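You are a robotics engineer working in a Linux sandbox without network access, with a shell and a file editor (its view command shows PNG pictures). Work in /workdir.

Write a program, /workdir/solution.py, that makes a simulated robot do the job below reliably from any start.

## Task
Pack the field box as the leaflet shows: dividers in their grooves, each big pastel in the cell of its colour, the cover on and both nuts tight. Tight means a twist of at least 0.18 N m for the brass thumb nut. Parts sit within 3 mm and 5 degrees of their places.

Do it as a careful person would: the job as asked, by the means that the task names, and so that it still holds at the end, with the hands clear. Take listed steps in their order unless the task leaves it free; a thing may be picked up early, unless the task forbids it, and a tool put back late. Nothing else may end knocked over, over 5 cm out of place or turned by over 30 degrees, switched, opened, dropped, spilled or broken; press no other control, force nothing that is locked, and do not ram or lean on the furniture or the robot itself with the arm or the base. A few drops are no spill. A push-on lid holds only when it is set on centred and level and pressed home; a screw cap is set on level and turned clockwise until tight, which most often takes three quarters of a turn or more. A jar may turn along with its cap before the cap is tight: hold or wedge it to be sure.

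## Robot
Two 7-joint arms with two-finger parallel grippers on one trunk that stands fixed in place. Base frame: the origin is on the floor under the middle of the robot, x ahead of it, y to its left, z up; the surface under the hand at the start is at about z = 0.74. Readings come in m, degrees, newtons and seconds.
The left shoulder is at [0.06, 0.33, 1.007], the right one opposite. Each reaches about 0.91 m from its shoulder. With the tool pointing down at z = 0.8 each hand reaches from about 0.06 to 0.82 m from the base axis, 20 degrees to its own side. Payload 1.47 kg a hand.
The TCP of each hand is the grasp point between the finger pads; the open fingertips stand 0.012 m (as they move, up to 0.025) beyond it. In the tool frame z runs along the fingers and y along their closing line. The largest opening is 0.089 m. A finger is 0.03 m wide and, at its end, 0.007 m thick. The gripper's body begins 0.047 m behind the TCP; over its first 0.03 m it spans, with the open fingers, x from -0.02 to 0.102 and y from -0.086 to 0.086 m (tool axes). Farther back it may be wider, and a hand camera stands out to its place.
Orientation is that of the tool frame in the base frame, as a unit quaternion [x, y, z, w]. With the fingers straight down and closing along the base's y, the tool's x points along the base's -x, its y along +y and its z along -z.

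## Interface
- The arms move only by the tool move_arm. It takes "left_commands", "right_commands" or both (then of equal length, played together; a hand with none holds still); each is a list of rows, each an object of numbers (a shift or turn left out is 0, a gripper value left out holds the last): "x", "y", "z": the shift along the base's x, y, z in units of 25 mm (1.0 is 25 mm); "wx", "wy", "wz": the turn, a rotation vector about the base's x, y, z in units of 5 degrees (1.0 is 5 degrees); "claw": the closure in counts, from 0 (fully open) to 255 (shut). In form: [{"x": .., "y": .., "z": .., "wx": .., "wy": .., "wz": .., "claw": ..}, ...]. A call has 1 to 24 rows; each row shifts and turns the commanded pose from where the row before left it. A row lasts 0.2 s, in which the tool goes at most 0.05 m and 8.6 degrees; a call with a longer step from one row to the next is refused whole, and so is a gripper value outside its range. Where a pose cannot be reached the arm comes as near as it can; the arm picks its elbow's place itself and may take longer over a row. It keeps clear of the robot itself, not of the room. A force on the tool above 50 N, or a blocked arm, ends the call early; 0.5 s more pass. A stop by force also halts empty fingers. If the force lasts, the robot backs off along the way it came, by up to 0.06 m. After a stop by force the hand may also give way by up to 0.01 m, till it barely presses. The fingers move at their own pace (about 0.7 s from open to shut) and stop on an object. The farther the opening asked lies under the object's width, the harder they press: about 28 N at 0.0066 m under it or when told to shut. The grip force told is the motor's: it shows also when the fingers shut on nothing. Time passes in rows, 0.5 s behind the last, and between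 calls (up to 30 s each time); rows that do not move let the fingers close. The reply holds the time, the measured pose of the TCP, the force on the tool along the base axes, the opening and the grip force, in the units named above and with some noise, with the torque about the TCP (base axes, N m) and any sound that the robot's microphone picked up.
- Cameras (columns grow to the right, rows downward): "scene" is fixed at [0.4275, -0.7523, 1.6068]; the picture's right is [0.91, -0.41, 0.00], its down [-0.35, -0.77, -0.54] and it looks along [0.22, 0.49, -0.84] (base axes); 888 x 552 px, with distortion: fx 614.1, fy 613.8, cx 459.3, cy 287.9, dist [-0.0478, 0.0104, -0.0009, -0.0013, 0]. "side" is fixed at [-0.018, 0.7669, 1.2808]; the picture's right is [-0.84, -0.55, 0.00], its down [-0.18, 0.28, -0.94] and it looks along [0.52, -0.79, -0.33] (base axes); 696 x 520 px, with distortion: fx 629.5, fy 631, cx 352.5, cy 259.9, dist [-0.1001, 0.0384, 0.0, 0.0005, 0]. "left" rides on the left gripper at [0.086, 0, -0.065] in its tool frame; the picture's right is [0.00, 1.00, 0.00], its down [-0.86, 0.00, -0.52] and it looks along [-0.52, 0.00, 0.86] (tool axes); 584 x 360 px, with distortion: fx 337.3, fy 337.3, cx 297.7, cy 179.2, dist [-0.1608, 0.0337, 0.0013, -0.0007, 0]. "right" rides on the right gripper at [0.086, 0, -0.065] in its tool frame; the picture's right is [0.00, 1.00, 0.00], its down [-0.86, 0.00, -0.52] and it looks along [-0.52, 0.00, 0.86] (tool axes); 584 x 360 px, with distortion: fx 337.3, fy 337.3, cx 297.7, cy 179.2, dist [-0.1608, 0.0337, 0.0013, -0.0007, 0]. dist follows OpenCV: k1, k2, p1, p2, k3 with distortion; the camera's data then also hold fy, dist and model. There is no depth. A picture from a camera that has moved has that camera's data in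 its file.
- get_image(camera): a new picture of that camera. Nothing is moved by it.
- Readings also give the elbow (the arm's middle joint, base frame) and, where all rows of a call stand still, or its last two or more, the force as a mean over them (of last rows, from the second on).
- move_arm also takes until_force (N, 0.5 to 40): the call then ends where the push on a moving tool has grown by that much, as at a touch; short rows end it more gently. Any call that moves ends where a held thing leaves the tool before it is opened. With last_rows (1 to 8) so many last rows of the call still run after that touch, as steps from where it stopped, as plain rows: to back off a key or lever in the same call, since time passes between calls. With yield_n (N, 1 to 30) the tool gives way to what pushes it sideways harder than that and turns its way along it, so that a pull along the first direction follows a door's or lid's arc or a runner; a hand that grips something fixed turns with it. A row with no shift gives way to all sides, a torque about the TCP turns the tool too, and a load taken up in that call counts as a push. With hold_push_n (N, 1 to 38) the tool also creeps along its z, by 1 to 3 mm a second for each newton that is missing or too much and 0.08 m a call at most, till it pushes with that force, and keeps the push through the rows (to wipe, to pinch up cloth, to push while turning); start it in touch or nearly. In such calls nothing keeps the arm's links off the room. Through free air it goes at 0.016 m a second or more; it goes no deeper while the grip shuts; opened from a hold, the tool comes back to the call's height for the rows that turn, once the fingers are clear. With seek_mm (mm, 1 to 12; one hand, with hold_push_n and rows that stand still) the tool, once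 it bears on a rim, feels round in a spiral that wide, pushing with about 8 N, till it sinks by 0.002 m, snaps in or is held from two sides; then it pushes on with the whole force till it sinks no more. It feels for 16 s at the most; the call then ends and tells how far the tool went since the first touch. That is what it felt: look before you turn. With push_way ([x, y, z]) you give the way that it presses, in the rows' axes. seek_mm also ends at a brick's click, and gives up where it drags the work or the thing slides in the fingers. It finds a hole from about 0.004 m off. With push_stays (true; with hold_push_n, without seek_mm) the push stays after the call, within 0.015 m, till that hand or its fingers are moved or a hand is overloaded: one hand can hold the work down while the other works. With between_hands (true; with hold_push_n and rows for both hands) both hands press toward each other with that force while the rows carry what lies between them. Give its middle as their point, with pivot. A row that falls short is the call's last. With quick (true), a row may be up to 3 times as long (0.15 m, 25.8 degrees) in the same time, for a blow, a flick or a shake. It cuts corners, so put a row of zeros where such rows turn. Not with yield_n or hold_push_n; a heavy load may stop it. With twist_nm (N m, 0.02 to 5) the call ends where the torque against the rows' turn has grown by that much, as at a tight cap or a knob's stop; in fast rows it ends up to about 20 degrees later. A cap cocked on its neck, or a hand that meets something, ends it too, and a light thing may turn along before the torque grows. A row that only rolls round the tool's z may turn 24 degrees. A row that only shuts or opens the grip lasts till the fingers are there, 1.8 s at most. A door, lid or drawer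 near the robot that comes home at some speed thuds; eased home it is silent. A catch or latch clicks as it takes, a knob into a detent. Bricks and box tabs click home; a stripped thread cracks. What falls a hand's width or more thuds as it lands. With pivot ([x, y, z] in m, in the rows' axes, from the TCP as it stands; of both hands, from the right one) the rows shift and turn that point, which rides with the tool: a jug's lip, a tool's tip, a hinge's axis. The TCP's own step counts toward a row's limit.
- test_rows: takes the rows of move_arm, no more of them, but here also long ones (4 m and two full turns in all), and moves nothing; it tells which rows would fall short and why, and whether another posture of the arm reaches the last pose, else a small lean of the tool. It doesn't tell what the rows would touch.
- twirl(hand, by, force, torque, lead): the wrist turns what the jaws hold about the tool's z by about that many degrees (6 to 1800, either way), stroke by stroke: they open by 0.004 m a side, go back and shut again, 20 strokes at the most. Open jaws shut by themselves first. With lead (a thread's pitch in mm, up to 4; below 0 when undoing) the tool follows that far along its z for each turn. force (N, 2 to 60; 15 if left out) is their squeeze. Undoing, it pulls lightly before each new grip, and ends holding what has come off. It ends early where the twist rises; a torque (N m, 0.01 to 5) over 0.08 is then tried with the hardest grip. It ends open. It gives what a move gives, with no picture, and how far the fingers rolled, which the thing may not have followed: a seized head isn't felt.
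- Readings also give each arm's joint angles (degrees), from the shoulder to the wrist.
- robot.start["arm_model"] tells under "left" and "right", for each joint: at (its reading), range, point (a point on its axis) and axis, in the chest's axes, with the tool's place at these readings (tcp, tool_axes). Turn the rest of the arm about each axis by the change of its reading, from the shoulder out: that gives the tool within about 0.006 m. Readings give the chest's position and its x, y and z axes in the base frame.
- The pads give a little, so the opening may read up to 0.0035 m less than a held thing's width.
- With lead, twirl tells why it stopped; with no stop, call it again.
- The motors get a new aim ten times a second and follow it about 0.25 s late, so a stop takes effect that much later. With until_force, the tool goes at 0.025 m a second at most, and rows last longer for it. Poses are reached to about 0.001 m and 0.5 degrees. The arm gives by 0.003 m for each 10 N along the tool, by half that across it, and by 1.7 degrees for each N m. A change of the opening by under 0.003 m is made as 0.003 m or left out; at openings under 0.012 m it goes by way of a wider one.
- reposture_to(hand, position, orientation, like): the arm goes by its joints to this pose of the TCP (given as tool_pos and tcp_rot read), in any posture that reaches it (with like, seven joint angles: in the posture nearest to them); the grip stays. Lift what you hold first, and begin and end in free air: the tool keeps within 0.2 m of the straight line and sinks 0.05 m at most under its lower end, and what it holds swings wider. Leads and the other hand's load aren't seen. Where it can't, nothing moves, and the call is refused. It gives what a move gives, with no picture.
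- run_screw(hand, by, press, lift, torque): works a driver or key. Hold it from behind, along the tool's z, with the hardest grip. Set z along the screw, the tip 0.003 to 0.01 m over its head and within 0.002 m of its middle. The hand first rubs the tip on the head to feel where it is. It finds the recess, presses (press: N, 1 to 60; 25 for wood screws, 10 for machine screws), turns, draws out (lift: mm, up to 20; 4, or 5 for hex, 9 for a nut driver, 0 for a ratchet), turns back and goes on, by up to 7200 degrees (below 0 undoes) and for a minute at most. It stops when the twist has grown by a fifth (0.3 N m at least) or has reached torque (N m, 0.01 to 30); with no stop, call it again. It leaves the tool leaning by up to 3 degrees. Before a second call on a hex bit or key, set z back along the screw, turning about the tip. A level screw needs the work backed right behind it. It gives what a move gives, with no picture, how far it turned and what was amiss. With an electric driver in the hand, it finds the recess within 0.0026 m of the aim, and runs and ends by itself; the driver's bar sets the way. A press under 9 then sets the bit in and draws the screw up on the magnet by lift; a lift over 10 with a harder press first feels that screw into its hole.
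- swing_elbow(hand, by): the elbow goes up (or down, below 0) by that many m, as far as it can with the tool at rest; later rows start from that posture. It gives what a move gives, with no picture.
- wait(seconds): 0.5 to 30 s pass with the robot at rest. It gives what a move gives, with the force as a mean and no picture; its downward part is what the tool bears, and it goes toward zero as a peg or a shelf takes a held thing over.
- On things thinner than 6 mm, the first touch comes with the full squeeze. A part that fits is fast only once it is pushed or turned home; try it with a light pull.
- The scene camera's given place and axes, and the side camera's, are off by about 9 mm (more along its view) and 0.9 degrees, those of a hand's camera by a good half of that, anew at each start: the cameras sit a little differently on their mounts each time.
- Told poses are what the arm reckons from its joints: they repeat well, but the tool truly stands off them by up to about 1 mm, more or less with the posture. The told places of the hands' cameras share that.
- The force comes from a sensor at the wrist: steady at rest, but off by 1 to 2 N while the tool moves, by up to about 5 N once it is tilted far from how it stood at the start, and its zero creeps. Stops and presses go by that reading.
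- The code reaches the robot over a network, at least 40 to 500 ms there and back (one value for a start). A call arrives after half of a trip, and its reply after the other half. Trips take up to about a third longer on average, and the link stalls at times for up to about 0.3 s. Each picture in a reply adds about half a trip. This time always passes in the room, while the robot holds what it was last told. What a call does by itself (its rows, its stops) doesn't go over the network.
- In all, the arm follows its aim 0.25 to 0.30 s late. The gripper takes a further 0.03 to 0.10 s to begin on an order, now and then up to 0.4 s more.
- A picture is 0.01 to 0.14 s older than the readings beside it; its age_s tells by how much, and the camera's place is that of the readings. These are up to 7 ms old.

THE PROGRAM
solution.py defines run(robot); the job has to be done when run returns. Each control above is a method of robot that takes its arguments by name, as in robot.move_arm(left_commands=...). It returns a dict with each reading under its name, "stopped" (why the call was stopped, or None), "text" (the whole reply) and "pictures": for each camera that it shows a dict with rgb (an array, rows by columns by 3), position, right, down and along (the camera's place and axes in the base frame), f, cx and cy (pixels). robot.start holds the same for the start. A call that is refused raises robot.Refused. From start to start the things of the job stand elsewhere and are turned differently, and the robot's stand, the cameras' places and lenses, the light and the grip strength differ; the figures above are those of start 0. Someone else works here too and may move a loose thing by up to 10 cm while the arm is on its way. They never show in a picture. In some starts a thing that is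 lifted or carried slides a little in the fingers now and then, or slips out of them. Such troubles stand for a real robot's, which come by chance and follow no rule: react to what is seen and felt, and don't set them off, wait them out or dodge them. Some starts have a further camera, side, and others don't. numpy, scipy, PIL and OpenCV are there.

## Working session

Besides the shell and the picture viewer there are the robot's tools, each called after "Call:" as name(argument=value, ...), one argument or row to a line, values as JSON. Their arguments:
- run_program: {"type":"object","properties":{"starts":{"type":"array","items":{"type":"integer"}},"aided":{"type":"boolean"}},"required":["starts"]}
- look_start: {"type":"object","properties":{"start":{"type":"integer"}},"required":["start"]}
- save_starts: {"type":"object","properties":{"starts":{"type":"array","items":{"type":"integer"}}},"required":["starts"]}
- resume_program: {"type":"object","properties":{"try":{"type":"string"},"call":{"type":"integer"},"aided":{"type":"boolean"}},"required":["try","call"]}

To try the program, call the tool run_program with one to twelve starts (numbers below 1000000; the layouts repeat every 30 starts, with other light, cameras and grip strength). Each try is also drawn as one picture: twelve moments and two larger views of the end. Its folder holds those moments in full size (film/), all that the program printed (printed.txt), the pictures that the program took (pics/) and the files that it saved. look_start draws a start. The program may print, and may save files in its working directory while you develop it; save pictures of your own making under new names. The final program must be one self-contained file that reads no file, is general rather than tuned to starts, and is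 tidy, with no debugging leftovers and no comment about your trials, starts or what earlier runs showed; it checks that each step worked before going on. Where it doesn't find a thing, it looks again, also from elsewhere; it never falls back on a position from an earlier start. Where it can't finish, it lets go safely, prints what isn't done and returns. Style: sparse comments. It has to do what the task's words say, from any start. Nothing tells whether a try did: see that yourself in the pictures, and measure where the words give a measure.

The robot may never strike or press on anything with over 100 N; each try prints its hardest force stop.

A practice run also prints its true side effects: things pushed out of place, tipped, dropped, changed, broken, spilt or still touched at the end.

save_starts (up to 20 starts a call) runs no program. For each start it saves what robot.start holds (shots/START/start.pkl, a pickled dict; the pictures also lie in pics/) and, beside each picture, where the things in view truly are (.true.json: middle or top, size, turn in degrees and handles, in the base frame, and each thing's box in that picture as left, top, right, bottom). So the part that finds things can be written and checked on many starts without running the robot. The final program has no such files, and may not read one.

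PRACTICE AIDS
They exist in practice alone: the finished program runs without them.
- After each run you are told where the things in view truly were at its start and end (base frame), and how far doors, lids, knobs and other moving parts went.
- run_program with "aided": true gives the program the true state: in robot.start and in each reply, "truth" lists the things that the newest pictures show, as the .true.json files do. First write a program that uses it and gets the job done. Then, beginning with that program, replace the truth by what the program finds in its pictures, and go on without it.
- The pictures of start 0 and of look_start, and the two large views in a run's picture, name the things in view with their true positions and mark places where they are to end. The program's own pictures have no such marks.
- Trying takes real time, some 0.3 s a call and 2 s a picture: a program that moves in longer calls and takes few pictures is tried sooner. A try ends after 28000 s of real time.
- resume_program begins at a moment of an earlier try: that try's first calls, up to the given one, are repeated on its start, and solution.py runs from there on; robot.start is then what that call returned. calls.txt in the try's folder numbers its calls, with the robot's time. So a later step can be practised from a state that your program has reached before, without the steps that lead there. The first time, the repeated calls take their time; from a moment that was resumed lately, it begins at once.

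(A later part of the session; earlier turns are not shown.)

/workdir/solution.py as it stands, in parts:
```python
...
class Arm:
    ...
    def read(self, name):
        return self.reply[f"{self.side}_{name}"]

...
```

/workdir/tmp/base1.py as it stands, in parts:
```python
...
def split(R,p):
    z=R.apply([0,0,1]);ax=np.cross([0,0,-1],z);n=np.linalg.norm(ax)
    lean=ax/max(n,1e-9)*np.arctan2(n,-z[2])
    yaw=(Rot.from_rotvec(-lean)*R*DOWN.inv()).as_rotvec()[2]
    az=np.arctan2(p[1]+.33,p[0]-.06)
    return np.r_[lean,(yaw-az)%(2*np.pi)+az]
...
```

```bash
cd /workdir; awk '/^== red pastel/{f=1} /^== brown/{f=0} f' runs/040_start216/log.txt | cut -c1-220 | head -70; grep -h "twirl" runs/040_start*/log.txt | grep -c torque;  grep -h "twirl" runs/040_start*/log.txt | grep -v "None" | cut -c1-200
```

```text
== red pastel call 480 t=730 real=1867
   sight brown pastel  2 views to 83 r 0.085 None  cpu 0
  located red pastel (627.6 -305.1 760.2 y88.0 p-0.0 t0.0)  ERR(0.6 -0.1 -0.8 y0.0 tilt0)
  chose 2.10 [626.8 -326.9 783.6|-26.0 0.9 -92.0] rel [21.9 0.0 23.4|0.0 -26.0 0.0] (0.0225, 0.034, False, 0.0) [-29  15  28 120   6  46 -94]
    489 r feel [627.3 -323.5 790.6|-26.1 0.7 -92.0] e [0.5 3.4 7. ] [-0.1 -0.2  0. ] F [-1.6, 0.0, 0.0] w 33.5 TOUCH 
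  !! take: the fingers met something
== red pastel call 490 t=753 real=1903
   sight brown pastel  2 views to 86 r 0.085 None  cpu 0
  located red pastel (627.4 -305.2 760.2 y88.0 p-0.0 t0.0)  ERR(0.4 -0.2 -0.8 y0.0 tilt0)
  chose 3.58 [626.6 -327.4 785.4|18.0 -0.6 88.0] rel [-22.2 0.0 25.3|0.0 -18.0 0.0] (0.0225, 0.027, False, 0.0) [-43  18  43 120  -1  46 -88]
    501 r grip 0.0 -> 22.0 F [0.2, -0.2, 0.2] z 785.9
    506 r feel [603.1 -299.1 785.8|-18.3 -0.2 -90.0] e [ 0.5 -0.2  2.4] [-0.2 -0.2  0. ] F [0.4, 0.0, 0.5] w 22.0 TOUCH 
    507 r grip 27.0 -> 27.2 F [0.3, 0.0, 0.3] z 785.7
== red pastel call 508 t=792 real=1962
   sight red pastel strayed 2 views to 89 r 0.03 (603.7 -322.5 760.2 y90.8 p0.0 t0.0)  ERR(0.7 -0.5 -0.8 y-0.2 tilt0) cpu 1
   sight brown pastel  2 views to 89 r 0.085 None  cpu 0
  located red pastel (603.7 -322.5 760.2 y90.8 p0.0 t0.0)  ERR(0.7 -0.5 -0.8 y-0.2 tilt0)
  chose 0.00 [603.7 -322.3 787.4|-18.0 -0.3 -89.2] rel [-0.2 0.0 27.3|0.0 -18.0 0.0] (0.0225, 0.034, True, 0.0) [-50  14  46 125   2  45 -95]
    519 r grip 0.0 -> 22.0 F [-0.2, 0.1, 0.4] z 787.6
   held [0.0 0.0 -0.0|0.0 -0.0 -0.0] 0.51  ERR(0.1 0.6 -1.1 y-1.1 tilt0)
    525 steered [0.3 0.1] 822.4
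    526 r feel [694.5 -223.4 801.5|-0.1 -18.3 -0.1] e [ 0.1 -0.1  1.3] [-0.1 -0.1 -0.1] F [0.4, -0.3, 0.5] w 22.0 TOUCH 
    527 r grip 25.5 -> 25.3 F [0.5, 0.5, 0.8] z 801.8
  in place red pastel False [-1.3 -1.0 0.9|0.0 0.0 -1.5] 0.54  OFF(-0.2 -0.5 0.3 y-2) ERR(-1.1 -0.5 0.6 y0.5 tilt0)
== red pastel call 533 t=837 real=2031
    541 steered [-0.2  0.1] 815.4
    543 r grip 24.5 -> 24.8 F [0.3, -0.3, 0.1] z 808.5
    544 r feel [697.0 -223.0 801.3|0.0 -21.9 -0.0] e [0.1 0.2 2.5] [0. 0. 0.] F [0.5, -0.3, 0.6] w 24.5 TOUCH 
    545 r grip 17.5 -> 19.5 F [0.2, -0.2, 0.1] z 801.4
    553 steered [ 0.2 -0.4] 802.5
    554 r grip 24.0 -> 23.5 F [0.4, -0.3, 0.0] z 802.5
  in place red pastel True [-0.7 -0.8 0.9|0.0 0.0 -0.2] 0.55  OFF(-0.2 -0.5 0.5 y0) ERR(-0.4 -0.3 0.5 y-0.3 tilt0)
24
      646 twirl the twist at the wrist rose to the torque asked for t=1190 [0.7301, -0.3002, 0.8213] [ 3 49 -2 68  2 62 24] ['fingers rolled: 1.0', 'strokes: 2']
      683 twirl the twist at the wrist rose to the torque asked for t=1402 [0.7298, -0.1008, 0.8203] [17 61  3 46 -3 71  6] ['fingers rolled: 44.0', 'strokes: 2']
      536 twirl the twist at the wrist rose to the torque asked for t=955 [0.7312, -0.2996, 0.8218] [ 2 49  0 68  0 62  8] ['fingers rolled: 44.0', 'strokes: 2']
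      576 twirl the twist at the wrist rose to the torque asked for t=1162 [0.7307, -0.0995, 0.8211] [20 62 -2 45  2 72 47] ['fingers rolled: 20.0', 'strokes: 2']
      556 twirl the twist at the wrist rose to the torque asked for t=1188 [0.7298, -0.2998, 0.8203] [ 2 49  0 68  1 62 17] ['fingers rolled: 691.0', 'strokes: 7']
      609 twirl the twist at the wrist rose to the torque asked for t=1441 [0.7301, -0.1008, 0.8202] [18 62  0 45  0 72 31] ['fingers rolled: 10.0', 'strokes: 2']
      558 twirl the twist at the wrist rose to the torque asked for t=1059 [0.7302, -0.3008, 0.8223] [ 2 49  0 67  0 63 14] ['fingers rolled: 691.0', 'strokes: 7']
      634 twirl the twist at the wrist rose to the torque asked for t=1315 [0.7318, -0.1019, 0.8217] [18 62  0 44  0 72 30] ['fingers rolled: 1.0', 'strokes: 2']
      791 twirl the twist at the wrist rose to the torque asked for t=1330 [0.7311, -0.3009, 0.8205] [ 3 49 -2 68  2 62 28] ['fingers rolled: 10.0', 'strokes: 2']
      851 twirl the twist at the wrist rose to the torque asked for t=1556 [0.7304, -0.1016, 0.8199] [17 61  2 46 -2 71 18] ['fingers rolled: 682.0', 'strokes: 7']
      552 twirl the twist at the wrist rose to the torque asked for t=1124 [0.6814, -0.3491, 0.82] [ 0 38 -1 88  1 53 13] ['fingers rolled: 54.0', 'strokes: 2']
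      591 twirl the twist at the wrist rose to the torque asked for t=1343 [0.6816, -0.15, 0.8208] [15 43  1 78  0 58 26] ['fingers rolled: 1.0', 'strokes: 2']
      642 twirl the twist at the wrist rose to the torque asked for t=1140 [0.7311, -0.2998, 0.8217] [ 4 49 -2 68  2 61 27] ['fingers rolled: 11.0', 'strokes: 2']
      683 twirl the twist at the wrist rose to the torque asked for t=1350 [0.7308, -0.1005, 0.822] [18 61  0 46  0 71 26] ['fingers rolled: 1.0', 'strokes: 2']
      607 twirl the twist at the wrist rose to the torque asked for t=1017 [0.6811, -0.3513, 0.8212] [ 1 38 -4 87  3 54 29] ['fingers rolled: 10.0', 'strokes: 2']
      645 twirl the twist at the wrist rose to the torque asked for t=1218 [0.6813, -0.1526, 0.8213] [17 43 -2 79  1 57 41] ['fingers rolled: 21.0', 'strokes: 2']
      613 twirl the twist at the wrist rose to the torque asked for t=1157 [0.6803, -0.401, 0.8194] [ 0 39 -8 86  6 54 39] ['fingers rolled: 7.0', 'strokes: 2']
      651 twirl the twist at the wrist rose to the torque asked for t=1363 [0.681, -0.2019, 0.8193] [11 41  0 83  0 56 26] ['fingers rolled: 692.0', 'strokes: 7']
      697 twirl the twist at the wrist rose to the torque asked for t=1449 [0.731, -0.3485, 0.8208] [-1 48  0 69  0 61 12] ['fingers rolled: 700.0', 'strokes: 7']
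      736 twirl the twist at the wrist rose to the torque asked for t=1674 [0.7302, -0.1493, 0.8214] [15 56 -1 56  1 67 37] ['fingers rolled: 20.0', 'strokes: 2']
      769 twirl the twist at the wrist rose to the torque asked for t=1472 [0.7305, -0.3003, 0.8211] [ 4 49 -3 68  2 62 28] ['fingers rolled: 11.0', 'strokes: 2']
      810 twirl the twist at the wrist rose to the torque asked for t=1693 [0.7305, -0.1007, 0.8207] [18 61  0 45  0 72 29] ['fingers rolled: 1.0', 'strokes: 2']
      644 twirl the twist at the wrist rose to the torque asked for t=1349 [0.7306, -0.3, 0.8212] [ 4 49 -3 68  3 62 33] ['fingers rolled: 10.0', 'strokes: 2']
      697 twirl the twist at the wrist rose to the torque asked for t=1604 [0.7308, -0.101, 0.8219] [19 61 -1 45  1 72 42] ['fingers rolled: 20.0', 'strokes: 2']
```

```bash
cd /workdir; cp -r src tmp/src_v7; bash tmp/build.sh final; cp solution.py tmp/solution_v7.py; wc solution.py; python3 - <<'EOF'
import ast,re
s=open('/workdir/solution.py').read(); t=ast.parse(s)
print('open(' in s, 'truth' in s, 'LOG' in s, max(map(len,s.split('\n'))))
names=[n.name for n in ast.walk(t) if isinstance(n,(ast.FunctionDef,ast.ClassDef))]+[x.id for n in t.body if isinstance(n,ast.Assign) for tg in n.targets for x in ast.walk(tg) if isinstance(x,ast.Name)]
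print([n for n in set(names) if len(re.findall(r'\b%s\b'%n,s))<2])
EOF
cat src/d_view.py; grep -n "#" solution.py | grep -v -- "-----"
```

```text
 1679 10751 81441 solution.py
False False False 136
[]


# ---------------------------------------------------------------- pictures and edge fitting

MOUNT = frame((0.08625, 0, -0.06381), np.array([[0, -0.85592, -0.51711], [1, 0, 0], [0, -0.51711, 0.85592]]))


# Each stuff's red-green and yellow-blue tint, with the grey board taken as white.
PAINTS = {"green": (-0.69, 0.57), "teal": (-0.91, -0.47), "blue": (-0.28, -1.16), "purple": (0.49, -0.53),
          "yellow": (0.25, 1.04), "orange": (0.92, 1.05), "red": (1.54, 0.79), "brown": (0.51, 0.50)}
TINTS = {**PAINTS, "brass": (0.35, 0.80), "wood": (0.28, 0.43), "dark wood": (0.32, 0.31), "grey": (0.0, 0.0),
         "cloth": (-0.24, -0.47)}
TABLE_TINT = 0.46


def tint_of(rgb):
    r, g, b = np.moveaxis(rgb / (rgb.mean(-1, keepdims=True) + 0.015), -1, 0)
    return np.stack([r - g, (r + g) / 2 - b], -1)


def sample(image, uv):
    uv = np.asarray(uv, np.float32)
    flat = uv.reshape(len(uv), -1, 2)
    values = cv2.remap(image, flat, None, cv2.INTER_LINEAR, borderMode=cv2.BORDER_REPLICATE)
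    return values.reshape(uv.shape[:-1] + image.shape[2:])


class View:
    """A picture of the hand camera with the pose it was taken from."""

    def __init__(self, picture, width, mount=MOUNT, light=(128.0, 1.0)):
        self.rgb = picture["rgb"].astype(np.float32)
        self.image = cv2.GaussianBlur(self.rgb, (0, 0), 0.7)
        axes = Rotation.from_matrix(np.c_[picture["right"], picture["down"], picture["along"]]).as_matrix()
        self.tool = frame(picture["position"], axes) @ inverse(MOUNT)
        self.focal = np.array([picture["f"], picture.get("fy", picture["f"])])
        self.centre = np.array([picture["cx"], picture["cy"]])
        self.dist = np.array(picture.get("dist", np.zeros(5)), float)
        self.width, self.mount, self.light = width, mount, light
        self.masks = {}

    @property
    def camera(self):
        return self.tool @ self.mount

    def pixels(self, points):
        """Where points in the camera's frame show."""
        x, y = np.clip(np.moveaxis(points[..., :2] / np.maximum(points[..., 2:], MM), -1, 0), -2, 2)
        k1, k2, p1, p2, k3 = self.dist
        r = x * x + y * y
        g = 1 + r * (k1 + r * (k2 + r * k3))
        bent = [x * g + 2 * p1 * x * y + p2 * (r + 2 * x * x), y * g + p1 * (r + 2 * y * y) + 2 * p2 * x * y]
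        return np.stack(bent, -1) * self.focal + self.centre

    def project(self, points):
        return self.pixels(apply(inverse(self.camera), points))

    def inside(self, uv, margin=2):
        return ((uv > margin) & (uv < np.array(self.rgb.shape[1::-1]) - 1 - margin)).all(-1)

    def shows(self, points, covers=(), margin=1.5 * MM):
        """Which points are in the picture, behind neither the fingers nor the covers (pose, blocks)."""
        ok = self.inside(self.project(points), 4)
        for T, blocks in [(self.tool, hand_blocks(self.width, margin)), *covers]:
            ok &= ~hidden(apply(inverse(T), self.camera[:3, 3]), apply(inverse(T), points), blocks)
        return ok

    def covered(self, solids):
        """Where in the picture these blocks, each with its pose, would show."""
        mask = np.zeros(self.rgb.shape[:2], np.float32)
        for T, bounds in solids:
            cv2.fillConvexPoly(mask, cv2.convexHull(np.int32(self.project(apply(T, grid_on(bounds, (4, 4, 4)))))), 1)
        return mask

    def clear(self):
        """Where the picture shows the room and not the hand."""
        return np.pad(1 - self.covered((self.tool, bounds) for bounds in hand_blocks(self.width, 1.5 * MM))[1:-1, 1:-1], 1)

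    def colours(self, points):
        return sample(self.image, self.project(points))[self.shows(points)]

    def tint(self):
        white, gain = self.light
        return gain * tint_of(cv2.GaussianBlur(self.rgb, (0, 0), 1.1) / white)

    def like(self, *stuffs, ignore=()):
        """For each pixel, from 0 to 1, how much nearer its tint is to these stuffs' than to any other's."""
        tint = self.tint()
        far = {name: np.hypot(tint[..., 0] - u, tint[..., 1] - v) for name, (u, v) in TINTS.items() if name not in ignore}
        own = np.min([far.pop(stuff) for stuff in stuffs], 0)
        other = np.min(list(far.values()), 0)
        return np.clip((other / (own + other) - 0.25) * 2, 0, 1).astype(np.float32)

    def edges(self, shape, T, reach, covers=(), image=None, margin=1.5 * MM):
        """Seeks each visible piece of edge within `reach` pixels.

        Returns the pieces, how their pixel offsets change as they move, the offsets and their weights.
        With a one-channel image only steps that fall outwards across the outline count.
        """
        to_camera = inverse(self.camera) @ T
        points, halves, outward = shape.seen_from(inverse(to_camera)[:3, 3])
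        ok = self.shows(apply(T, points), covers, margin)
        points, halves, outward = points[ok], halves[ok], outward[ok]
        if not len(points):
            return points, points, np.zeros(0), np.zeros(0)
        uv = self.pixels(apply(to_camera, points))
        slope = np.stack([self.pixels(apply(to_camera, points + 1e-5 * d)) - uv for d in np.eye(3)], 2) / 1e-5
        along = np.einsum("nij,nj->ni", slope, halves)
        normal = unit(along[:, ::-1] * (1, -1))
        normal[np.einsum("ni,nij,nj->n", normal, slope, outward) < 0] *= -1
        steps = np.arange(-reach - 1, reach + 1.1, 0.5)
        grid = (uv[:, None, None] + steps[:, None, None] * normal[:, None, None]
                + np.linspace(-0.7, 0.7, 5)[:, None] * along[:, None, None])
        profile = sample(self.image if image is None else image, grid).mean(2)
        change = profile[:, :-2] - profile[:, 2:]
        if image is None:
            change = np.linalg.norm(change, axis=2)
            strength = change / (profile[:, 1:-1].mean(2) * 0.08 + 2)
        else:
            strength = change / 0.06
        left, mid, right = change[:, :-2], change[:, 1:-1], change[:, 2:]
        merit = ((mid > left) & (mid >= right)) * strength[:, 1:-1] * np.exp(-(steps[2:-2] / reach) ** 2)
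        at = np.arange(len(uv)), merit.argmax(1)
        offset = steps[2:-2][at[1]] + 0.25 * (right[at] - left[at]) / np.maximum(2 * mid[at] - left[at] - right[at], 1e-6)
        weight = np.clip(strength[:, 1:-1][at] - 0.4, 0, 1) * (merit[at] > 0)
        length = np.minimum(np.linalg.norm(along, axis=1) / 2, 1)
        return points, np.einsum("ni,nij->nj", normal, slope), np.where(weight > 0, offset, 99), weight * length


def scan(views, images, centre, radius, size, yaws, count=1, border=8 * MM):
    """The best level poses near the centre for an oblong that is bright in the images, with its contrast to its border."""
    extent = np.hypot(*size) / 2 + 1.5 * border
    pitch = max(1.5 * MM, (radius + extent) / 170)
    ticks = np.arange(-radius - extent, radius + extent, pitch)
    grid = centre + ticks[:, None, None] * X + ticks[:, None] * Y
    plan = valid = 0
    for view, image in zip(views, images):
        uv = view.project(grid)
        clear = sample(view.clear(), uv)
        plan, valid = plan + sample(image, uv) * clear, valid + clear
    plan, valid = plan / np.maximum(valid, 1), np.minimum(valid, 1)
    reach = int(extent / pitch)
    u, v = np.mgrid[-reach:reach + 1, -reach:reach + 1] * pitch
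    scores = []
    for yaw in np.radians(yaws):
        out = np.maximum(np.abs(u * np.cos(yaw) + v * np.sin(yaw)) - size[0] / 2,
                         np.abs(v * np.cos(yaw) - u * np.sin(yaw)) - size[1] / 2)
        means = []
        for part in (out <= 0, (out > 2 * MM) & (out < 2 * MM + border)):
            kernel = (part / part.sum()).astype(np.float32)
            total, seen = (cv2.filter2D(p, -1, kernel, borderType=cv2.BORDER_CONSTANT) for p in (plan, valid))
            means.append((total / np.maximum(seen, 0.05), seen))
        (inner, seen), (outer, _) = means
        scores.append((inner - outer) * np.clip(seen * 2.5 - 1.25, 0, 1))
    top, turn = np.max(scores, 0), np.argmax(scores, 0)
    top[np.linalg.norm(grid - centre, axis=2) > radius] = -1
    found = []
    for _ in range(count):
        at = np.unravel_index(top.argmax(), top.shape)
        found.append((frame(grid[at], spin(Z, yaws[turn[at]])), float(top[at])))
        near = np.maximum(np.array(size) * 0.4, 20 * MM)
        top[(np.abs(apply(inverse(found[-1][0]), grid))[..., :2] < near).all(2)] = -1
    return found


def motion_rows(points, slopes):
    return np.c_[slopes, np.cross(points, slopes)]


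def solve(rows, offsets, weights, drift, spread, scale):
    """A robust step that closes the offsets, held back by a prior of the given spread."""
    step = np.zeros(len(spread))
    for _ in range(4):
        w = weights / (1 + ((offsets - rows @ step) / scale) ** 2) ** 2 / scale ** 2
        step = np.linalg.solve(rows.T * w @ rows + np.diag(spread ** -2.0), rows.T * w @ offsets - drift / spread ** 2)
    return step


def spread(mm, degrees):
    return np.r_[np.broadcast_to(mm, 3) * MM, np.radians(np.broadcast_to(degrees, 3))]


def fit(views, shape, guess, prior, reaches=(8, 5, 3, 2.5, 2.5), images=None, **options):
    """Refines a pose on the edges in the views; returns it and the share of edges that agree.

    With masks as images the outline may be wider or narrower all round.
    """
    T, images = guess, images or [None] * len(views)
    for reach in reaches:
        found = [view.edges(shape, T, reach, image=image, **options) for view, image in zip(views, images)]
        points, slopes, offsets, weights = map(np.concatenate, zip(*found))
        if len(points) < 8:
            return T, 0.0
        masked = np.repeat([image is not None for image in images], [len(f[0]) for f in found])
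        rows = np.c_[motion_rows(points, slopes), masked]
        step = solve(rows, offsets, weights, np.r_[untwist(inverse(guess) @ T), 0], np.r_[prior, 1], reach * 0.35)
        T = T @ twist(step[:6])
    return T, float(np.mean(np.exp(-(offsets - rows @ step) ** 2 / 2) * (weights > 0)))


def ranked(fits):
    return sorted(fits, key=lambda f: -f[1])


def best(fits):
    return ranked(fits)[0]


def mount_rows(view, T, points, slopes):
    to_camera = inverse(view.camera) @ T
    return -motion_rows(apply(to_camera, points), slopes @ to_camera[:3, :3].T)


def mount_from_fingers(views):
    """A first estimate of how the camera sits on the hand, from where the open fingers show."""
    brightest = np.max([v.image.mean(2) for v in views], 0)
    dark = cv2.GaussianBlur((brightest < 0.5 * np.median(brightest)).astype(np.float32), (0, 0), 1.5)
    view = copy.copy(views[0])
    for reach in (60, 40, 25, 12, 6, 4):
        points, slopes, offsets, weights = view.edges(FINGERS, view.tool, reach, image=dark, margin=-2 * MM)
        rows = mount_rows(view, view.tool, points, slopes)
        drift = untwist(inverse(MOUNT) @ view.mount)
        view.mount = view.mount @ twist(solve(rows, offsets, weights, drift, spread(10, 0.05), reach * 0.5))
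    return view.mount


def calibrate(views, T):
    """Fits the camera's mount and the box together, on views from all round and on the open fingers."""
    guess, mount = T, views[0].mount
    prior = np.r_[spread(30, (0.01, 0.01, 10)), spread(15, 2)]
    fingers = copy.copy(views[0])
    fingers.image = np.median([v.image for v in views], 0).astype(np.float32)
    for reach in (10, 8, 6, 4, 3, 2.5, 2.5):
        points, slopes, offset, weight = fingers.edges(FINGERS, fingers.tool, reach, margin=-2 * MM)
        found = [(np.c_[np.zeros((len(points), 6)), mount_rows(fingers, fingers.tool, points, slopes)], offset, 4 * weight)]
        for view in views:
            points, slopes, offset, weight = view.edges(BOX, T, reach, margin=reach * MM)
            found.append((np.c_[motion_rows(points, slopes), mount_rows(view, T, points, slopes)], offset, weight))
        rows, offsets, weights = map(np.concatenate, zip(*found))
        drift = np.r_[untwist(inverse(guess) @ T), untwist(inverse(MOUNT) @ mount)]
        step = solve(rows, offsets, weights, drift, prior, reach * 0.35)
        T, mount = T @ twist(step[:6]), mount @ twist(step[6:])
        for view in (*views, fingers):
            view.mount = mount
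    return mount, T, float(np.mean(np.abs(offsets) < 1.5))
386:# Each stuff's red-green and yellow-blue tint, with the grey board taken as white.
693:# A way to hold a part: the tool's pose in its frame, whether it can go to its place like that,
694:# and how much farther the fingers may feel for what it lies on.
1015:    # ---- moving and looking
1057:    # ---- the box
1130:    # ---- finding the parts
1268:    # ---- taking a part
1473:    # ---- putting the parts in place
1588:    # ---- the course of the work
```

Call:
run_program(
  starts=[300,301,302,303,304,305,306,307,308,309,310,311],
)

```text
start 300: the program ran to its end; ended at 1320 s after 705 calls; force stops 0; side effects: none; picture: runs/041_start300/film.png
truly, at the start (base frame, m): long divider middle [0.598, -0.2, 0.763], turned -90.0 degrees; short divider middle [0.613, 0.06, 0.763], turned -90.0 degrees; short divider middle [0.555, 0.06, 0.763], turned -90.0 degrees; short divider middle [0.568, -0.46, 0.763], turned -90.0 degrees; big yellow pastel middle [0.668, -0.484, 0.761], turned 0.0 degrees; big orange pastel middle [0.768, -0.541, 0.761], turned 0.0 degrees; big red pastel middle [0.632, -0.366, 0.762], turned -69.0 degrees; big brown pastel middle [0.768, -0.427, 0.761], turned 0.0 degrees; big green pastel middle [0.609, -0.594, 0.757], turned -69.0 degrees; big teal pastel middle [0.768, -0.37, 0.761], turned 0.0 degrees; big blue pastel middle [0.768, -0.484, 0.761], turned 0.0 degrees; big purple pastel middle [0.668, -0.427, 0.761], turned 0.0 degrees; field box cover middle [0.741, 0.055, 0.767], turned -90.0 degrees; brass thumb nut middle [0.475, -0.263, 0.747], turned 106.0 degrees; brass thumb nut middle [0.482, -0.373, 0.747], turned -57.0 degrees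; packing board middle [0.673, -0.2, 0.749], turned -90.0 degrees
truly, at the end (base frame, m): long divider middle [0.731, -0.2, 0.771], turned 90.0 degrees; short divider middle [0.73, -0.156, 0.771], turned 180.0 degrees; short divider middle [0.73, -0.201, 0.771], turned 180.0 degrees; short divider middle [0.73, -0.245, 0.771], turned 0.0 degrees; big yellow pastel middle [0.694, -0.135, 0.769], turned 0.0 degrees; big orange pastel middle [0.696, -0.179, 0.769], turned -1.0 degrees; big red pastel middle [0.696, -0.223, 0.769], turned 1.0 degrees; big brown pastel middle [0.694, -0.266, 0.769], turned 1.0 degrees; big green pastel middle [0.767, -0.133, 0.769], turned 0.0 degrees; big teal pastel middle [0.767, -0.178, 0.769], turned 1.0 degrees; big blue pastel middle [0.766, -0.223, 0.769], turned -1.0 degrees; big purple pastel middle [0.767, -0.266, 0.769], turned 0.0 degrees; field box cover middle [0.73, -0.201, 0.801], turned -90.0 degrees; brass thumb nut middle [0.731, -0.101, 0.798], turned 79.0 degrees; brass thumb nut middle [0.731, -0.3, 0.798], turned -85.0 degrees; walnut field box middle [0.731, -0.201, 0.777], turned -90.0 degrees
The field box is packed.

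start 301: the program ran to its end; ended at 1311 s after 567 calls; force stops 0; side effects: none; picture: runs/041_start301/film.png
truly, at the start (base frame, m): long divider middle [0.598, -0.2, 0.763], turned -90.0 degrees; short divider middle [0.613, 0.06, 0.763], turned -90.0 degrees; short divider middle [0.555, 0.06, 0.763], turned -90.0 degrees; short divider middle [0.568, -0.46, 0.763], turned -90.0 degrees; big yellow pastel middle [0.519, -0.53, 0.761], turned -41.0 degrees; big orange pastel middle [0.768, -0.541, 0.761], turned 0.0 degrees; big red pastel middle [0.668, -0.37, 0.761], turned 0.0 degrees; big brown pastel middle [0.768, -0.427, 0.761], turned 0.0 degrees; big green pastel middle [0.524, -0.412, 0.761], turned 75.0 degrees; big teal pastel middle [0.768, -0.37, 0.761], turned 0.0 degrees; big blue pastel middle [0.767, -0.484, 0.761], turned 0.0 degrees; big purple pastel middle [0.626, -0.432, 0.761], turned 69.0 degrees; field box cover middle [0.741, 0.055, 0.767], turned -90.0 degrees; brass thumb nut middle [0.482, -0.227, 0.747], turned 104.0 degrees; brass thumb nut middle [0.498, -0.055, 0.747], turned 48.0 degrees
truly, at the end (base frame, m): long divider middle [0.73, -0.2, 0.771], turned 90.0 degrees; short divider middle [0.73, -0.155, 0.771], turned 180.0 degrees; short divider middle [0.73, -0.243, 0.771], turned 180.0 degrees; short divider middle [0.73, -0.199, 0.771], turned 0.0 degrees; big yellow pastel middle [0.696, -0.134, 0.769], turned -1.0 degrees; big orange pastel middle [0.696, -0.178, 0.769], turned -1.0 degrees; big red pastel middle [0.696, -0.222, 0.769], turned -1.0 degrees; big brown pastel middle [0.694, -0.266, 0.769], turned 0.0 degrees; big green pastel middle [0.767, -0.134, 0.769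], turned -1.0 degrees; big teal pastel middle [0.767, -0.179, 0.769], turned -1.0 degrees; big blue pastel middle [0.766, -0.222, 0.769], turned 0.0 degrees; big purple pastel middle [0.766, -0.266, 0.769], turned 0.0 degrees; field box cover middle [0.731, -0.2, 0.801], turned -91.0 degrees; brass thumb nut middle [0.73, -0.299, 0.798], turned 59.0 degrees; brass thumb nut middle [0.731, -0.1, 0.798], turned 40.0 degrees; walnut field box middle [0.731, -0.2, 0.777], turned -90.0 degrees
The field box is packed.

start 302: the program ran to its end; ended at 2317 s after 1300 calls; force stops 0; side effects: none; picture: runs/041_start302/film.png
truly, at the start (base frame, m): long divider middle [0.598, -0.2, 0.763], turned -90.0 degrees; short divider middle [0.613, 0.06, 0.763], turned -90.0 degrees; short divider middle [0.555, 0.06, 0.763], turned -90.0 degrees; short divider middle [0.568, -0.46, 0.763], turned -90.0 degrees; big yellow pastel middle [0.616, -0.499, 0.761], turned -163.0 degrees; big orange pastel middle [0.807, -0.541, 0.762], turned -119.0 degrees; big red pastel middle [0.615, -0.363, 0.761], turned -12.0 degrees; big brown pastel middle [0.768, -0.427, 0.761], turned 0.0 degrees; big green pastel middle [0.502, -0.444, 0.758], turned -18.0 degrees; big teal pastel middle [0.768, -0.37, 0.761], turned 0.0 degrees; big blue pastel middle [0.578, -0.585, 0.76], turned 83.0 degrees; big purple pastel middle [0.668, -0.427, 0.761], turned 0.0 degrees; field box cover middle [0.741, 0.055, 0.767], turned -90.0 degrees; brass thumb nut middle [0.466, -0.165, 0.747], turned 50.0 degrees; brass thumb nut middle [0.501, -0.396, 0.75], turned -18.0 degrees
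truly, at the end (base frame, m): long divider middle [0.731, -0.2, 0.771], turned 90.0 degrees; short divider middle [0.731, -0.156, 0.771], turned 180.0 degrees; short divider middle [0.731, -0.2, 0.771], turned 180.0 degrees; short divider middle [0.73, -0.244, 0.771], turned 180.0 degrees; big yellow pastel middle [0.696, -0.133, 0.769], turned 180.0 degrees; big orange pastel middle [0.694, -0.177, 0.769], turned 179.0 degrees; big red pastel middle [0.695, -0.222, 0.769], turned 0.0 degrees; big brown pastel middle [0.695, -0.265, 0.769], turned 3.0 degrees; big green pastel middle [0.768, -0.134, 0.769], turned 0.0 degrees; big teal pastel middle [0.767, -0.177, 0.769], turned 0.0 degrees; big blue pastel middle [0.767, -0.221, 0.769], turned -178.0 degrees; big purple pastel middle [0.766, -0.266, 0.769], turned 1.0 degrees; field box cover middle [0.732, -0.2, 0.801], turned -90.0 degrees; brass thumb nut middle [0.731, -0.3, 0.798], turned 88.0 degrees; brass thumb nut middle [0.731, -0.101, 0.798], turned -3.0 degrees; walnut field box middle [0.731, -0.2, 0.777], turned -90.0 degrees
nut: it does not go on its stud
nut: it does not go on its stud
nut: it does not go on its stud
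nut: it does not go on its stud
nut: it does not go on its stud
The field box is packed.

start 303: the program ran to its end; ended at 1647 s after 797 calls; force stops 0; side effects: none; picture: runs/041_start303/film.png
truly, at the start (base frame, m): long divider middle [0.598, -0.2, 0.763], turned -90.0 degrees; short divider middle [0.613, 0.06, 0.763], turned -90.0 degrees; short divider middle [0.555, 0.06, 0.763], turned -90.0 degrees; short divider middle [0.568, -0.46, 0.763], turned -90.0 degrees; big yellow pastel middle [0.474, -0.42, 0.75], turned -123.0 degrees; big orange pastel middle [0.783, -0.567, 0.762], turned 13.0 degrees; big red pastel middle [0.615, -0.371, 0.761], turned -151.0 degrees; big brown pastel middle [0.768, -0.427, 0.761], turned 0.0 degrees; big green pastel middle [0.643, -0.571, 0.761], turned -72.0 degrees; big teal pastel middle [0.768, -0.37, 0.761], turned 0.0 degrees; big blue pastel middle [0.799, -0.495, 0.761], turned -87.0 degrees; big purple pastel middle [0.668, -0.427, 0.761], turned 0.0 degrees; field box cover middle [0.741, 0.055, 0.767], turned -90.0 degrees; brass thumb nut middle [0.502, -0.296, 0.751], turned 26.0 degrees; brass thumb nut middle [0.502, -0.351, 0.75], turned -60.0 degrees; packing board middle [0.673, -0.2, 0.749], turned -90.0 degrees
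truly, at the end (base frame, m): long divider middle [0.73, -0.199, 0.771], turned 90.0 degrees; short divider middle [0.73, -0.155, 0.771], turned -180.0 degrees; short divider middle [0.73, -0.199, 0.771], turned -180.0 degrees; short divider middle [0.73, -0.243, 0.771], turned 0.0 degrees; big yellow pastel middle [0.694, -0.134, 0.769], turned 180.0 degrees; big orange pastel middle [0.695, -0.178, 0.769], turned 2.0 degrees; big red pastel middle [0.694, -0.222, 0.769], turned 180.0 degrees; big brown pastel middle [0.693, -0.264, 0.769], turned 0.0 degrees; big green pastel middle [0.767, -0.134, 0.769], turned 1.0 degrees; big teal pastel middle [0.766, -0.178, 0.769], turned 1.0 degrees; big blue pastel middle [0.767, -0.22, 0.769], turned 179.0 degrees; big purple pastel middle [0.766, -0.265, 0.769], turned 2.0 degrees; field box cover middle [0.729, -0.2, 0.801], turned -90.0 degrees; brass thumb nut middle [0.73, -0.1, 0.798], turned -79.0 degrees; brass thumb nut middle [0.731, -0.299, 0.798], turned -179.0 degrees; walnut field box middle [0.73, -0.199, 0.777], turned -90.0 degrees
nut: it slipped out of the fingers
nut: it slipped out of the fingers
The field box is packed.

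start 304: the program ran to its end; ended at 1377 s after 707 calls; force stops 0; side effects: none; picture: runs/041_start304/film.png
truly, at the start (base frame, m): long divider middle [0.598, -0.2, 0.763], turned -90.0 degrees; short divider middle [0.613, 0.06, 0.763], turned -90.0 degrees; short divider middle [0.555, 0.06, 0.763], turned -90.0 degrees; short divider middle [0.568, -0.46, 0.763], turned -90.0 degrees; big yellow pastel middle [0.739, -0.496, 0.762], turned 101.0 degrees; big orange pastel middle [0.75, -0.594, 0.757], turned 42.0 degrees; big red pastel middle [0.668, -0.37, 0.761], turned 0.0 degrees; big brown pastel middle [0.768, -0.427, 0.761], turned 0.0 degrees; big green pastel middle [0.611, -0.618, 0.75], turned 176.0 degrees; big teal pastel middle [0.76, -0.343, 0.761], turned 175.0 degrees; big blue pastel middle [0.478, -0.468, 0.75], turned -95.0 degrees; big purple pastel middle [0.668, -0.427, 0.761], turned 0.0 degrees; field box cover middle [0.738, 0.072, 0.767], turned 84.0 degrees; brass thumb nut middle [0.493, -0.012, 0.747], turned -42.0 degrees; brass thumb nut middle [0.444, -0.287, 0.747], turned 129.0 degrees; packing board middle [0.673, -0.2, 0.749], turned -90.0 degrees
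truly, at the end (base frame, m): long divider middle [0.73, -0.199, 0.771], turned 90.0 degrees; short divider middle [0.73, -0.155, 0.771], turned -180.0 degrees; short divider middle [0.73, -0.199, 0.771], turned -180.0 degrees; short divider middle [0.73, -0.243, 0.771], turned 0.0 degrees; big yellow pastel middle [0.694, -0.133, 0.769], turned -180.0 degrees; big orange pastel middle [0.695, -0.177, 0.769], turned 0.0 degrees; big red pastel middle [0.696, -0.221, 0.769], turned 0.0 degrees; big brown pastel middle [0.695, -0.264, 0.769], turned 0.0 degrees; big green pastel middle [0.767, -0.134, 0.769], turned 179.0 degrees; big teal pastel middle [0.766, -0.177, 0.769], turned -179.0 degrees; big blue pastel middle [0.766, -0.221, 0.769], turned -1.0 degrees; big purple pastel middle [0.766, -0.265, 0.769], turned 0.0 degrees; field box cover middle [0.73, -0.199, 0.801], turned 90.0 degrees; brass thumb nut middle [0.73, -0.1, 0.798], turned -55.0 degrees; brass thumb nut middle [0.731, -0.299, 0.798], turned 98.0 degrees; walnut field box middle [0.73, -0.199, 0.777], turned -90.0 degrees
short divider: it slipped out of the fingers
The field box is packed.

start 305: the program ran to its end; ended at 1419 s after 745 calls; force stops 0; side effects: none; picture: runs/041_start305/film.png
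truly, at the start (base frame, m): long divider middle [0.598, -0.2, 0.763], turned -90.0 degrees; short divider middle [0.613, 0.06, 0.763], turned -90.0 degrees; short divider middle [0.555, 0.06, 0.763], turned -90.0 degrees; short divider middle [0.568, -0.46, 0.763], turned -90.0 degrees; big yellow pastel middle [0.668, -0.484, 0.761], turned 0.0 degrees; big orange pastel middle [0.729, -0.549, 0.761], turned 84.0 degrees; big red pastel middle [0.668, -0.37, 0.761], turned 0.0 degrees; big brown pastel middle [0.768, -0.427, 0.761], turned 0.0 degrees; big green pastel middle [0.506, -0.422, 0.759], turned -176.0 degrees; big teal pastel middle [0.603, -0.325, 0.761], turned -169.0 degrees; big blue pastel middle [0.768, -0.484, 0.761], turned 0.0 degrees; big purple pastel middle [0.668, -0.427, 0.761], turned 0.0 degrees; field box cover middle [0.741, 0.055, 0.767], turned -90.0 degrees; brass thumb nut middle [0.515, -0.021, 0.758], turned -76.0 degrees; brass thumb nut middle [0.517, -0.327, 0.758], turned -5.0 degrees; packing board middle [0.673, -0.2, 0.749], turned -90.0 degrees
truly, at the end (base frame, m): long divider middle [0.73, -0.2, 0.771], turned 90.0 degrees; short divider middle [0.73, -0.156, 0.771], turned -180.0 degrees; short divider middle [0.73, -0.201, 0.771], turned -180.0 degrees; short divider middle [0.73, -0.244, 0.771], turned 0.0 degrees; big yellow pastel middle [0.695, -0.135, 0.769], turned 1.0 degrees; big orange pastel middle [0.693, -0.178, 0.769], turned 179.0 degrees; big red pastel middle [0.695, -0.223, 0.769], turned 1.0 degrees; big brown pastel middle [0.694, -0.267, 0.769], turned 0.0 degrees; big green pastel middle [0.766, -0.134, 0.769], turned 0.0 degrees; big teal pastel middle [0.766, -0.178, 0.769], turned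 -177.0 degrees; big blue pastel middle [0.767, -0.223, 0.769], turned 2.0 degrees; big purple pastel middle [0.766, -0.266, 0.769], turned 3.0 degrees; field box cover middle [0.73, -0.2, 0.801], turned -90.0 degrees; brass thumb nut middle [0.73, -0.101, 0.798], turned -126.0 degrees; brass thumb nut middle [0.73, -0.3, 0.798], turned -37.0 degrees; walnut field box middle [0.73, -0.201, 0.777], turned -90.0 degrees
short divider: it slipped out of the fingers
The field box is packed.

start 306: the program ran to its end; ended at 1468 s after 644 calls; force stops 0; side effects: none; picture: runs/041_start306/film.png
truly, at the start (base frame, m): long divider middle [0.598, -0.2, 0.763], turned -90.0 degrees; short divider middle [0.613, 0.06, 0.763], turned -90.0 degrees; short divider middle [0.555, 0.06, 0.763], turned -90.0 degrees; short divider middle [0.568, -0.46, 0.763], turned -90.0 degrees; big yellow pastel middle [0.48, -0.448, 0.75], turned -99.0 degrees; big orange pastel middle [0.768, -0.541, 0.761], turned 0.0 degrees; big red pastel middle [0.627, -0.305, 0.761], turned 89.0 degrees; big brown pastel middle [0.712, -0.364, 0.761], turned 88.0 degrees; big green pastel middle [0.7, -0.625, 0.75], turned -17.0 degrees; big teal pastel middle [0.768, -0.37, 0.761], turned 0.0 degrees; big blue pastel middle [0.768, -0.484, 0.761], turned 0.0 degrees; big purple pastel middle [0.668, -0.427, 0.761], turned 0.0 degrees; field box cover middle [0.741, 0.055, 0.767], turned -90.0 degrees; brass thumb nut middle [0.459, -0.061, 0.747], turned 16.0 degrees; brass thumb nut middle [0.547, -0.313, 0.758], turned 82.0 degrees; packing board middle [0.673, -0.2, 0.749], turned -90.0 degrees
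truly, at the end (base frame, m): long divider middle [0.73, -0.199, 0.771], turned 90.0 degrees; short divider middle [0.73, -0.156, 0.771], turned 180.0 degrees; short divider middle [0.729, -0.199, 0.771], turned -180.0 degrees; short divider middle [0.729, -0.243, 0.771], turned 0.0 degrees; big yellow pastel middle [0.694, -0.132, 0.769], turned 0.0 degrees; big orange pastel middle [0.695, -0.177, 0.769], turned -1.0 degrees; big red pastel middle [0.694, -0.22, 0.769], turned 1.0 degrees; big brown pastel middle [0.693, -0.265, 0.769], turned -179.0 degrees; big green pastel middle [0.766, -0.133, 0.769], turned -3.0 degrees; big teal pastel middle [0.766, -0.178, 0.769], turned -2.0 degrees; big blue pastel middle [0.765, -0.222, 0.769], turned 1.0 degrees; big purple pastel middle [0.766, -0.265, 0.769], turned 0.0 degrees; field box cover middle [0.73, -0.2, 0.801], turned -90.0 degrees; brass thumb nut middle [0.73, -0.1, 0.798], turned -34.0 degrees; brass thumb nut middle [0.73, -0.299, 0.798], turned 49.0 degrees; walnut field box middle [0.73, -0.199, 0.777], turned -90.0 degrees
The field box is packed.

start 307: the program ran to its end; ended at 1179 s after 603 calls; force stops 0; side effects: none; picture: runs/041_start307/film.png
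truly, at the start (base frame, m): long divider middle [0.548, -0.25, 0.763], turned -90.0 degrees; short divider middle [0.563, 0.01, 0.763], turned -90.0 degrees; short divider middle [0.505, 0.01, 0.763], turned -90.0 degrees; short divider middle [0.518, -0.51, 0.763], turned -90.0 degrees; big yellow pastel middle [0.577, -0.525, 0.761], turned 156.0 degrees; big orange pastel middle [0.718, -0.591, 0.761], turned 0.0 degrees; big red pastel middle [0.579, -0.411, 0.761], turned -71.0 degrees; big brown pastel middle [0.718, -0.477, 0.761], turned 0.0 degrees; big green pastel middle [0.739, -0.67, 0.75], turned 14.0 degrees; big teal pastel middle [0.718, -0.42, 0.761], turned 0.0 degrees; big blue pastel middle [0.47, -0.566, 0.761], turned -38.0 degrees; big purple pastel middle [0.618, -0.477, 0.761], turned 0.0 degrees; field box cover middle [0.699, 0.003, 0.767], turned 86.0 degrees; brass thumb nut middle [0.481, -0.169, 0.758], turned -171.0 degrees; brass thumb nut middle [0.412, -0.239, 0.747], turned -62.0 degrees; packing board middle [0.623, -0.25, 0.749], turned -90.0 degrees
truly, at the end (base frame, m): long divider middle [0.68, -0.25, 0.771], turned 90.0 degrees; short divider middle [0.68, -0.25, 0.771], turned 180.0 degrees; short divider middle [0.68, -0.294, 0.771], turned 180.0 degrees; short divider middle [0.68, -0.206, 0.771], turned 0.0 degrees; big yellow pastel middle [0.643, -0.184, 0.769], turned 180.0 degrees; big orange pastel middle [0.645, -0.227, 0.769], turned -1.0 degrees; big red pastel middle [0.646, -0.273, 0.769], turned 0.0 degrees; big brown pastel middle [0.644, -0.317, 0.769], turned 0.0 degrees; big green pastel middle [0.717, -0.184, 0.769], turned -1.0 degrees; big teal pastel middle [0.717, -0.227, 0.769], turned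 -1.0 degrees; big blue pastel middle [0.718, -0.273, 0.769], turned 1.0 degrees; big purple pastel middle [0.717, -0.317, 0.769], turned -1.0 degrees; field box cover middle [0.68, -0.249, 0.801], turned 90.0 degrees; brass thumb nut middle [0.68, -0.349, 0.798], turned 143.0 degrees; brass thumb nut middle [0.68, -0.15, 0.798], turned -78.0 degrees; walnut field box middle [0.68, -0.25, 0.777], turned -90.0 degrees
The field box is packed.

start 308: the program ran to its end; ended at 1380 s after 698 calls; force stops 0; side effects: none; picture: runs/041_start308/film.png
truly, at the start (base frame, m): long divider middle [0.598, -0.2, 0.763], turned -90.0 degrees; short divider middle [0.613, 0.06, 0.763], turned -90.0 degrees; short divider middle [0.555, 0.06, 0.763], turned -90.0 degrees; short divider middle [0.568, -0.46, 0.763], turned -90.0 degrees; big yellow pastel middle [0.502, -0.534, 0.758], turned 147.0 degrees; big orange pastel middle [0.517, -0.46, 0.761], turned 91.0 degrees; big red pastel middle [0.668, -0.37, 0.761], turned 0.0 degrees; big brown pastel middle [0.768, -0.427, 0.761], turned 0.0 degrees; big green pastel middle [0.707, -0.543, 0.761], turned -103.0 degrees; big teal pastel middle [0.768, -0.37, 0.761], turned 0.0 degrees; big blue pastel middle [0.623, -0.524, 0.761], turned -91.0 degrees; big purple pastel middle [0.668, -0.427, 0.761], turned 0.0 degrees; field box cover middle [0.741, 0.055, 0.767], turned -90.0 degrees; brass thumb nut middle [0.467, 0.041, 0.747], turned -111.0 degrees; brass thumb nut middle [0.458, -0.379, 0.747], turned -152.0 degrees; packing board middle [0.673, -0.2, 0.749], turned -90.0 degrees
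truly, at the end (base frame, m): long divider middle [0.73, -0.2, 0.771], turned 90.0 degrees; short divider middle [0.729, -0.156, 0.771], turned -180.0 degrees; short divider middle [0.729, -0.244, 0.771], turned -180.0 degrees; short divider middle [0.73, -0.2, 0.771], turned 0.0 degrees; big yellow pastel middle [0.694, -0.135, 0.769], turned 180.0 degrees; big orange pastel middle [0.694, -0.178, 0.769], turned 180.0 degrees; big red pastel middle [0.695, -0.221, 0.769], turned 0.0 degrees; big brown pastel middle [0.694, -0.265, 0.769], turned 0.0 degrees; big green pastel middle [0.766, -0.135, 0.769], turned 2.0 degrees; big teal pastel middle [0.765, -0.178, 0.769], turned -1.0 degrees; big blue pastel middle [0.765, -0.222, 0.769], turned 0.0 degrees; big purple pastel middle [0.766, -0.266, 0.769], turned 1.0 degrees; field box cover middle [0.729, -0.201, 0.801], turned -90.0 degrees; brass thumb nut middle [0.73, -0.1, 0.798], turned -167.0 degrees; brass thumb nut middle [0.73, -0.299, 0.798], turned 176.0 degrees; walnut field box middle [0.73, -0.2, 0.777], turned -90.0 degrees
The field box is packed.

start 309: the program ran to its end; ended at 1492 s after 681 calls; force stops 0; side effects: none; picture: runs/041_start309/film.png
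truly, at the start (base frame, m): long divider middle [0.598, -0.2, 0.763], turned -90.0 degrees; short divider middle [0.613, 0.06, 0.763], turned -90.0 degrees; short divider middle [0.555, 0.06, 0.763], turned -90.0 degrees; short divider middle [0.568, -0.46, 0.763], turned -90.0 degrees; big yellow pastel middle [0.507, -0.43, 0.76], turned 1.0 degrees; big orange pastel middle [0.768, -0.541, 0.761], turned 0.0 degrees; big red pastel middle [0.668, -0.37, 0.761], turned 0.0 degrees; big brown pastel middle [0.768, -0.427, 0.761], turned 0.0 degrees; big green pastel middle [0.619, -0.537, 0.761], turned 73.0 degrees; big teal pastel middle [0.768, -0.37, 0.761], turned 0.0 degrees; big blue pastel middle [0.767, -0.484, 0.761], turned 0.0 degrees; big purple pastel middle [0.689, -0.43, 0.762], turned 172.0 degrees; field box cover middle [0.741, 0.055, 0.767], turned -90.0 degrees; brass thumb nut middle [0.501, -0.202, 0.752], turned -88.0 degrees; brass thumb nut middle [0.459, 0.039, 0.747], turned 115.0 degrees; packing board middle [0.673, -0.2, 0.749], turned -90.0 degrees
truly, at the end (base frame, m): long divider middle [0.73, -0.2, 0.771], turned 90.0 degrees; short divider middle [0.73, -0.155, 0.771], turned 180.0 degrees; short divider middle [0.729, -0.244, 0.771], turned 180.0 degrees; short divider middle [0.73, -0.2, 0.771], turned 0.0 degrees; big yellow pastel middle [0.694, -0.134, 0.769], turned -2.0 degrees; big orange pastel middle [0.694, -0.178, 0.769], turned 2.0 degrees; big red pastel middle [0.695, -0.22, 0.769], turned 0.0 degrees; big brown pastel middle [0.694, -0.265, 0.769], turned -2.0 degrees; big green pastel middle [0.767, -0.134, 0.769], turned -180.0 degrees; big teal pastel middle [0.766, -0.178, 0.769], turned 0.0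 degrees; big blue pastel middle [0.766, -0.221, 0.769], turned 0.0 degrees; big purple pastel middle [0.766, -0.266, 0.769], turned 180.0 degrees; field box cover middle [0.73, -0.199, 0.801], turned -90.0 degrees; brass thumb nut middle [0.73, -0.1, 0.798], turned 177.0 degrees; brass thumb nut middle [0.73, -0.299, 0.798], turned 39.0 degrees; walnut field box middle [0.73, -0.2, 0.777], turned -90.0 degrees
The field box is packed.

start 310: the program ran to its end; ended at 1270 s after 642 calls; force stops 0; side effects: none; picture: runs/041_start310/film.png
truly, at the start (base frame, m): long divider middle [0.548, -0.25, 0.763], turned -90.0 degrees; short divider middle [0.563, 0.01, 0.763], turned -90.0 degrees; short divider middle [0.505, 0.01, 0.763], turned -90.0 degrees; short divider middle [0.518, -0.51, 0.763], turned -90.0 degrees; big yellow pastel middle [0.554, -0.627, 0.761], turned 28.0 degrees; big orange pastel middle [0.728, -0.643, 0.757], turned 129.0 degrees; big red pastel middle [0.618, -0.42, 0.761], turned 0.0 degrees; big brown pastel middle [0.718, -0.477, 0.761], turned 0.0 degrees; big green pastel middle [0.648, -0.62, 0.761], turned 94.0 degrees; big teal pastel middle [0.718, -0.42, 0.761], turned 0.0 degrees; big blue pastel middle [0.718, -0.534, 0.761], turned 0.0 degrees; big purple pastel middle [0.618, -0.477, 0.761], turned 0.0 degrees; field box cover middle [0.691, 0.005, 0.767], turned -90.0 degrees; brass thumb nut middle [0.469, -0.077, 0.758], turned 82.0 degrees; brass thumb nut middle [0.495, -0.373, 0.758], turned 75.0 degrees; packing board middle [0.623, -0.25, 0.749], turned -90.0 degrees
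truly, at the end (base frame, m): long divider middle [0.681, -0.251, 0.771], turned 90.0 degrees; short divider middle [0.681, -0.294, 0.771], turned -180.0 degrees; short divider middle [0.681, -0.251, 0.771], turned -180.0 degrees; short divider middle [0.68, -0.206, 0.771], turned 0.0 degrees; big yellow pastel middle [0.645, -0.184, 0.769], turned 0.0 degrees; big orange pastel middle [0.643, -0.229, 0.769], turned 179.0 degrees; big red pastel middle [0.645, -0.271, 0.769], turned 0.0 degrees; big brown pastel middle [0.645, -0.316, 0.769], turned 1.0 degrees; big green pastel middle [0.717, -0.184, 0.769], turned 180.0 degrees; big teal pastel middle [0.716, -0.228, 0.769], turned 0.0 degrees; big blue pastel middle [0.717, -0.273, 0.769], turned -1.0 degrees; big purple pastel middle [0.717, -0.317, 0.769], turned 3.0 degrees; field box cover middle [0.68, -0.25, 0.801], turned -90.0 degrees; brass thumb nut middle [0.681, -0.35, 0.798], turned 20.0 degrees; brass thumb nut middle [0.681, -0.151, 0.798], turned 52.0 degrees; walnut field box middle [0.681, -0.251, 0.777], turned -90.0 degrees
The field box is packed.

start 311: the program ran to its end; ended at 1434 s after 701 calls; force stops 0; side effects: none; picture: runs/041_start311/film.png
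truly, at the start (base frame, m): long divider middle [0.598, -0.2, 0.763], turned -90.0 degrees; short divider middle [0.613, 0.06, 0.763], turned -90.0 degrees; short divider middle [0.555, 0.06, 0.763], turned -90.0 degrees; short divider middle [0.568, -0.46, 0.763], turned -90.0 degrees; big yellow pastel middle [0.499, -0.441, 0.757], turned 166.0 degrees; big orange pastel middle [0.615, -0.521, 0.761], turned -101.0 degrees; big red pastel middle [0.668, -0.37, 0.761], turned 0.0 degrees; big brown pastel middle [0.768, -0.427, 0.761], turned 0.0 degrees; big green pastel middle [0.7, -0.523, 0.761], turned -110.0 degrees; big teal pastel middle [0.768, -0.37, 0.761], turned 0.0 degrees; big blue pastel middle [0.768, -0.484, 0.761], turned 0.0 degrees; big purple pastel middle [0.635, -0.426, 0.761], turned 175.0 degrees; field box cover middle [0.738, 0.082, 0.767], turned 98.0 degrees; brass thumb nut middle [0.494, -0.231, 0.747], turned -52.0 degrees; brass thumb nut middle [0.488, -0.34, 0.747], turned 22.0 degrees
truly, at the end (base frame, m): long divider middle [0.73, -0.2, 0.771], turned 90.0 degrees; short divider middle [0.73, -0.157, 0.771], turned -180.0 degrees; short divider middle [0.73, -0.201, 0.771], turned -180.0 degrees; short divider middle [0.73, -0.244, 0.771], turned 0.0 degrees; big yellow pastel middle [0.695, -0.134, 0.769], turned 179.0 degrees; big orange pastel middle [0.696, -0.178, 0.769], turned -1.0 degrees; big red pastel middle [0.695, -0.222, 0.769], turned 0.0 degrees; big brown pastel middle [0.695, -0.265, 0.769], turned -2.0 degrees; big green pastel middle [0.766, -0.133, 0.769], turned 180.0 degrees; big teal pastel middle [0.766, -0.178, 0.769], turned 1.0 degrees; big blue pastel middle [0.766, -0.222, 0.769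], turned 0.0 degrees; big purple pastel middle [0.766, -0.266, 0.769], turned 180.0 degrees; field box cover middle [0.73, -0.201, 0.801], turned 90.0 degrees; brass thumb nut middle [0.73, -0.101, 0.798], turned -71.0 degrees; brass thumb nut middle [0.731, -0.3, 0.798], turned -3.0 degrees; walnut field box middle [0.73, -0.2, 0.777], turned -90.0 degrees
short divider: it slipped out of the fingers
short divider: the fingers did not close on it
short divider: it slipped out of the fingers
The field box is packed.
```

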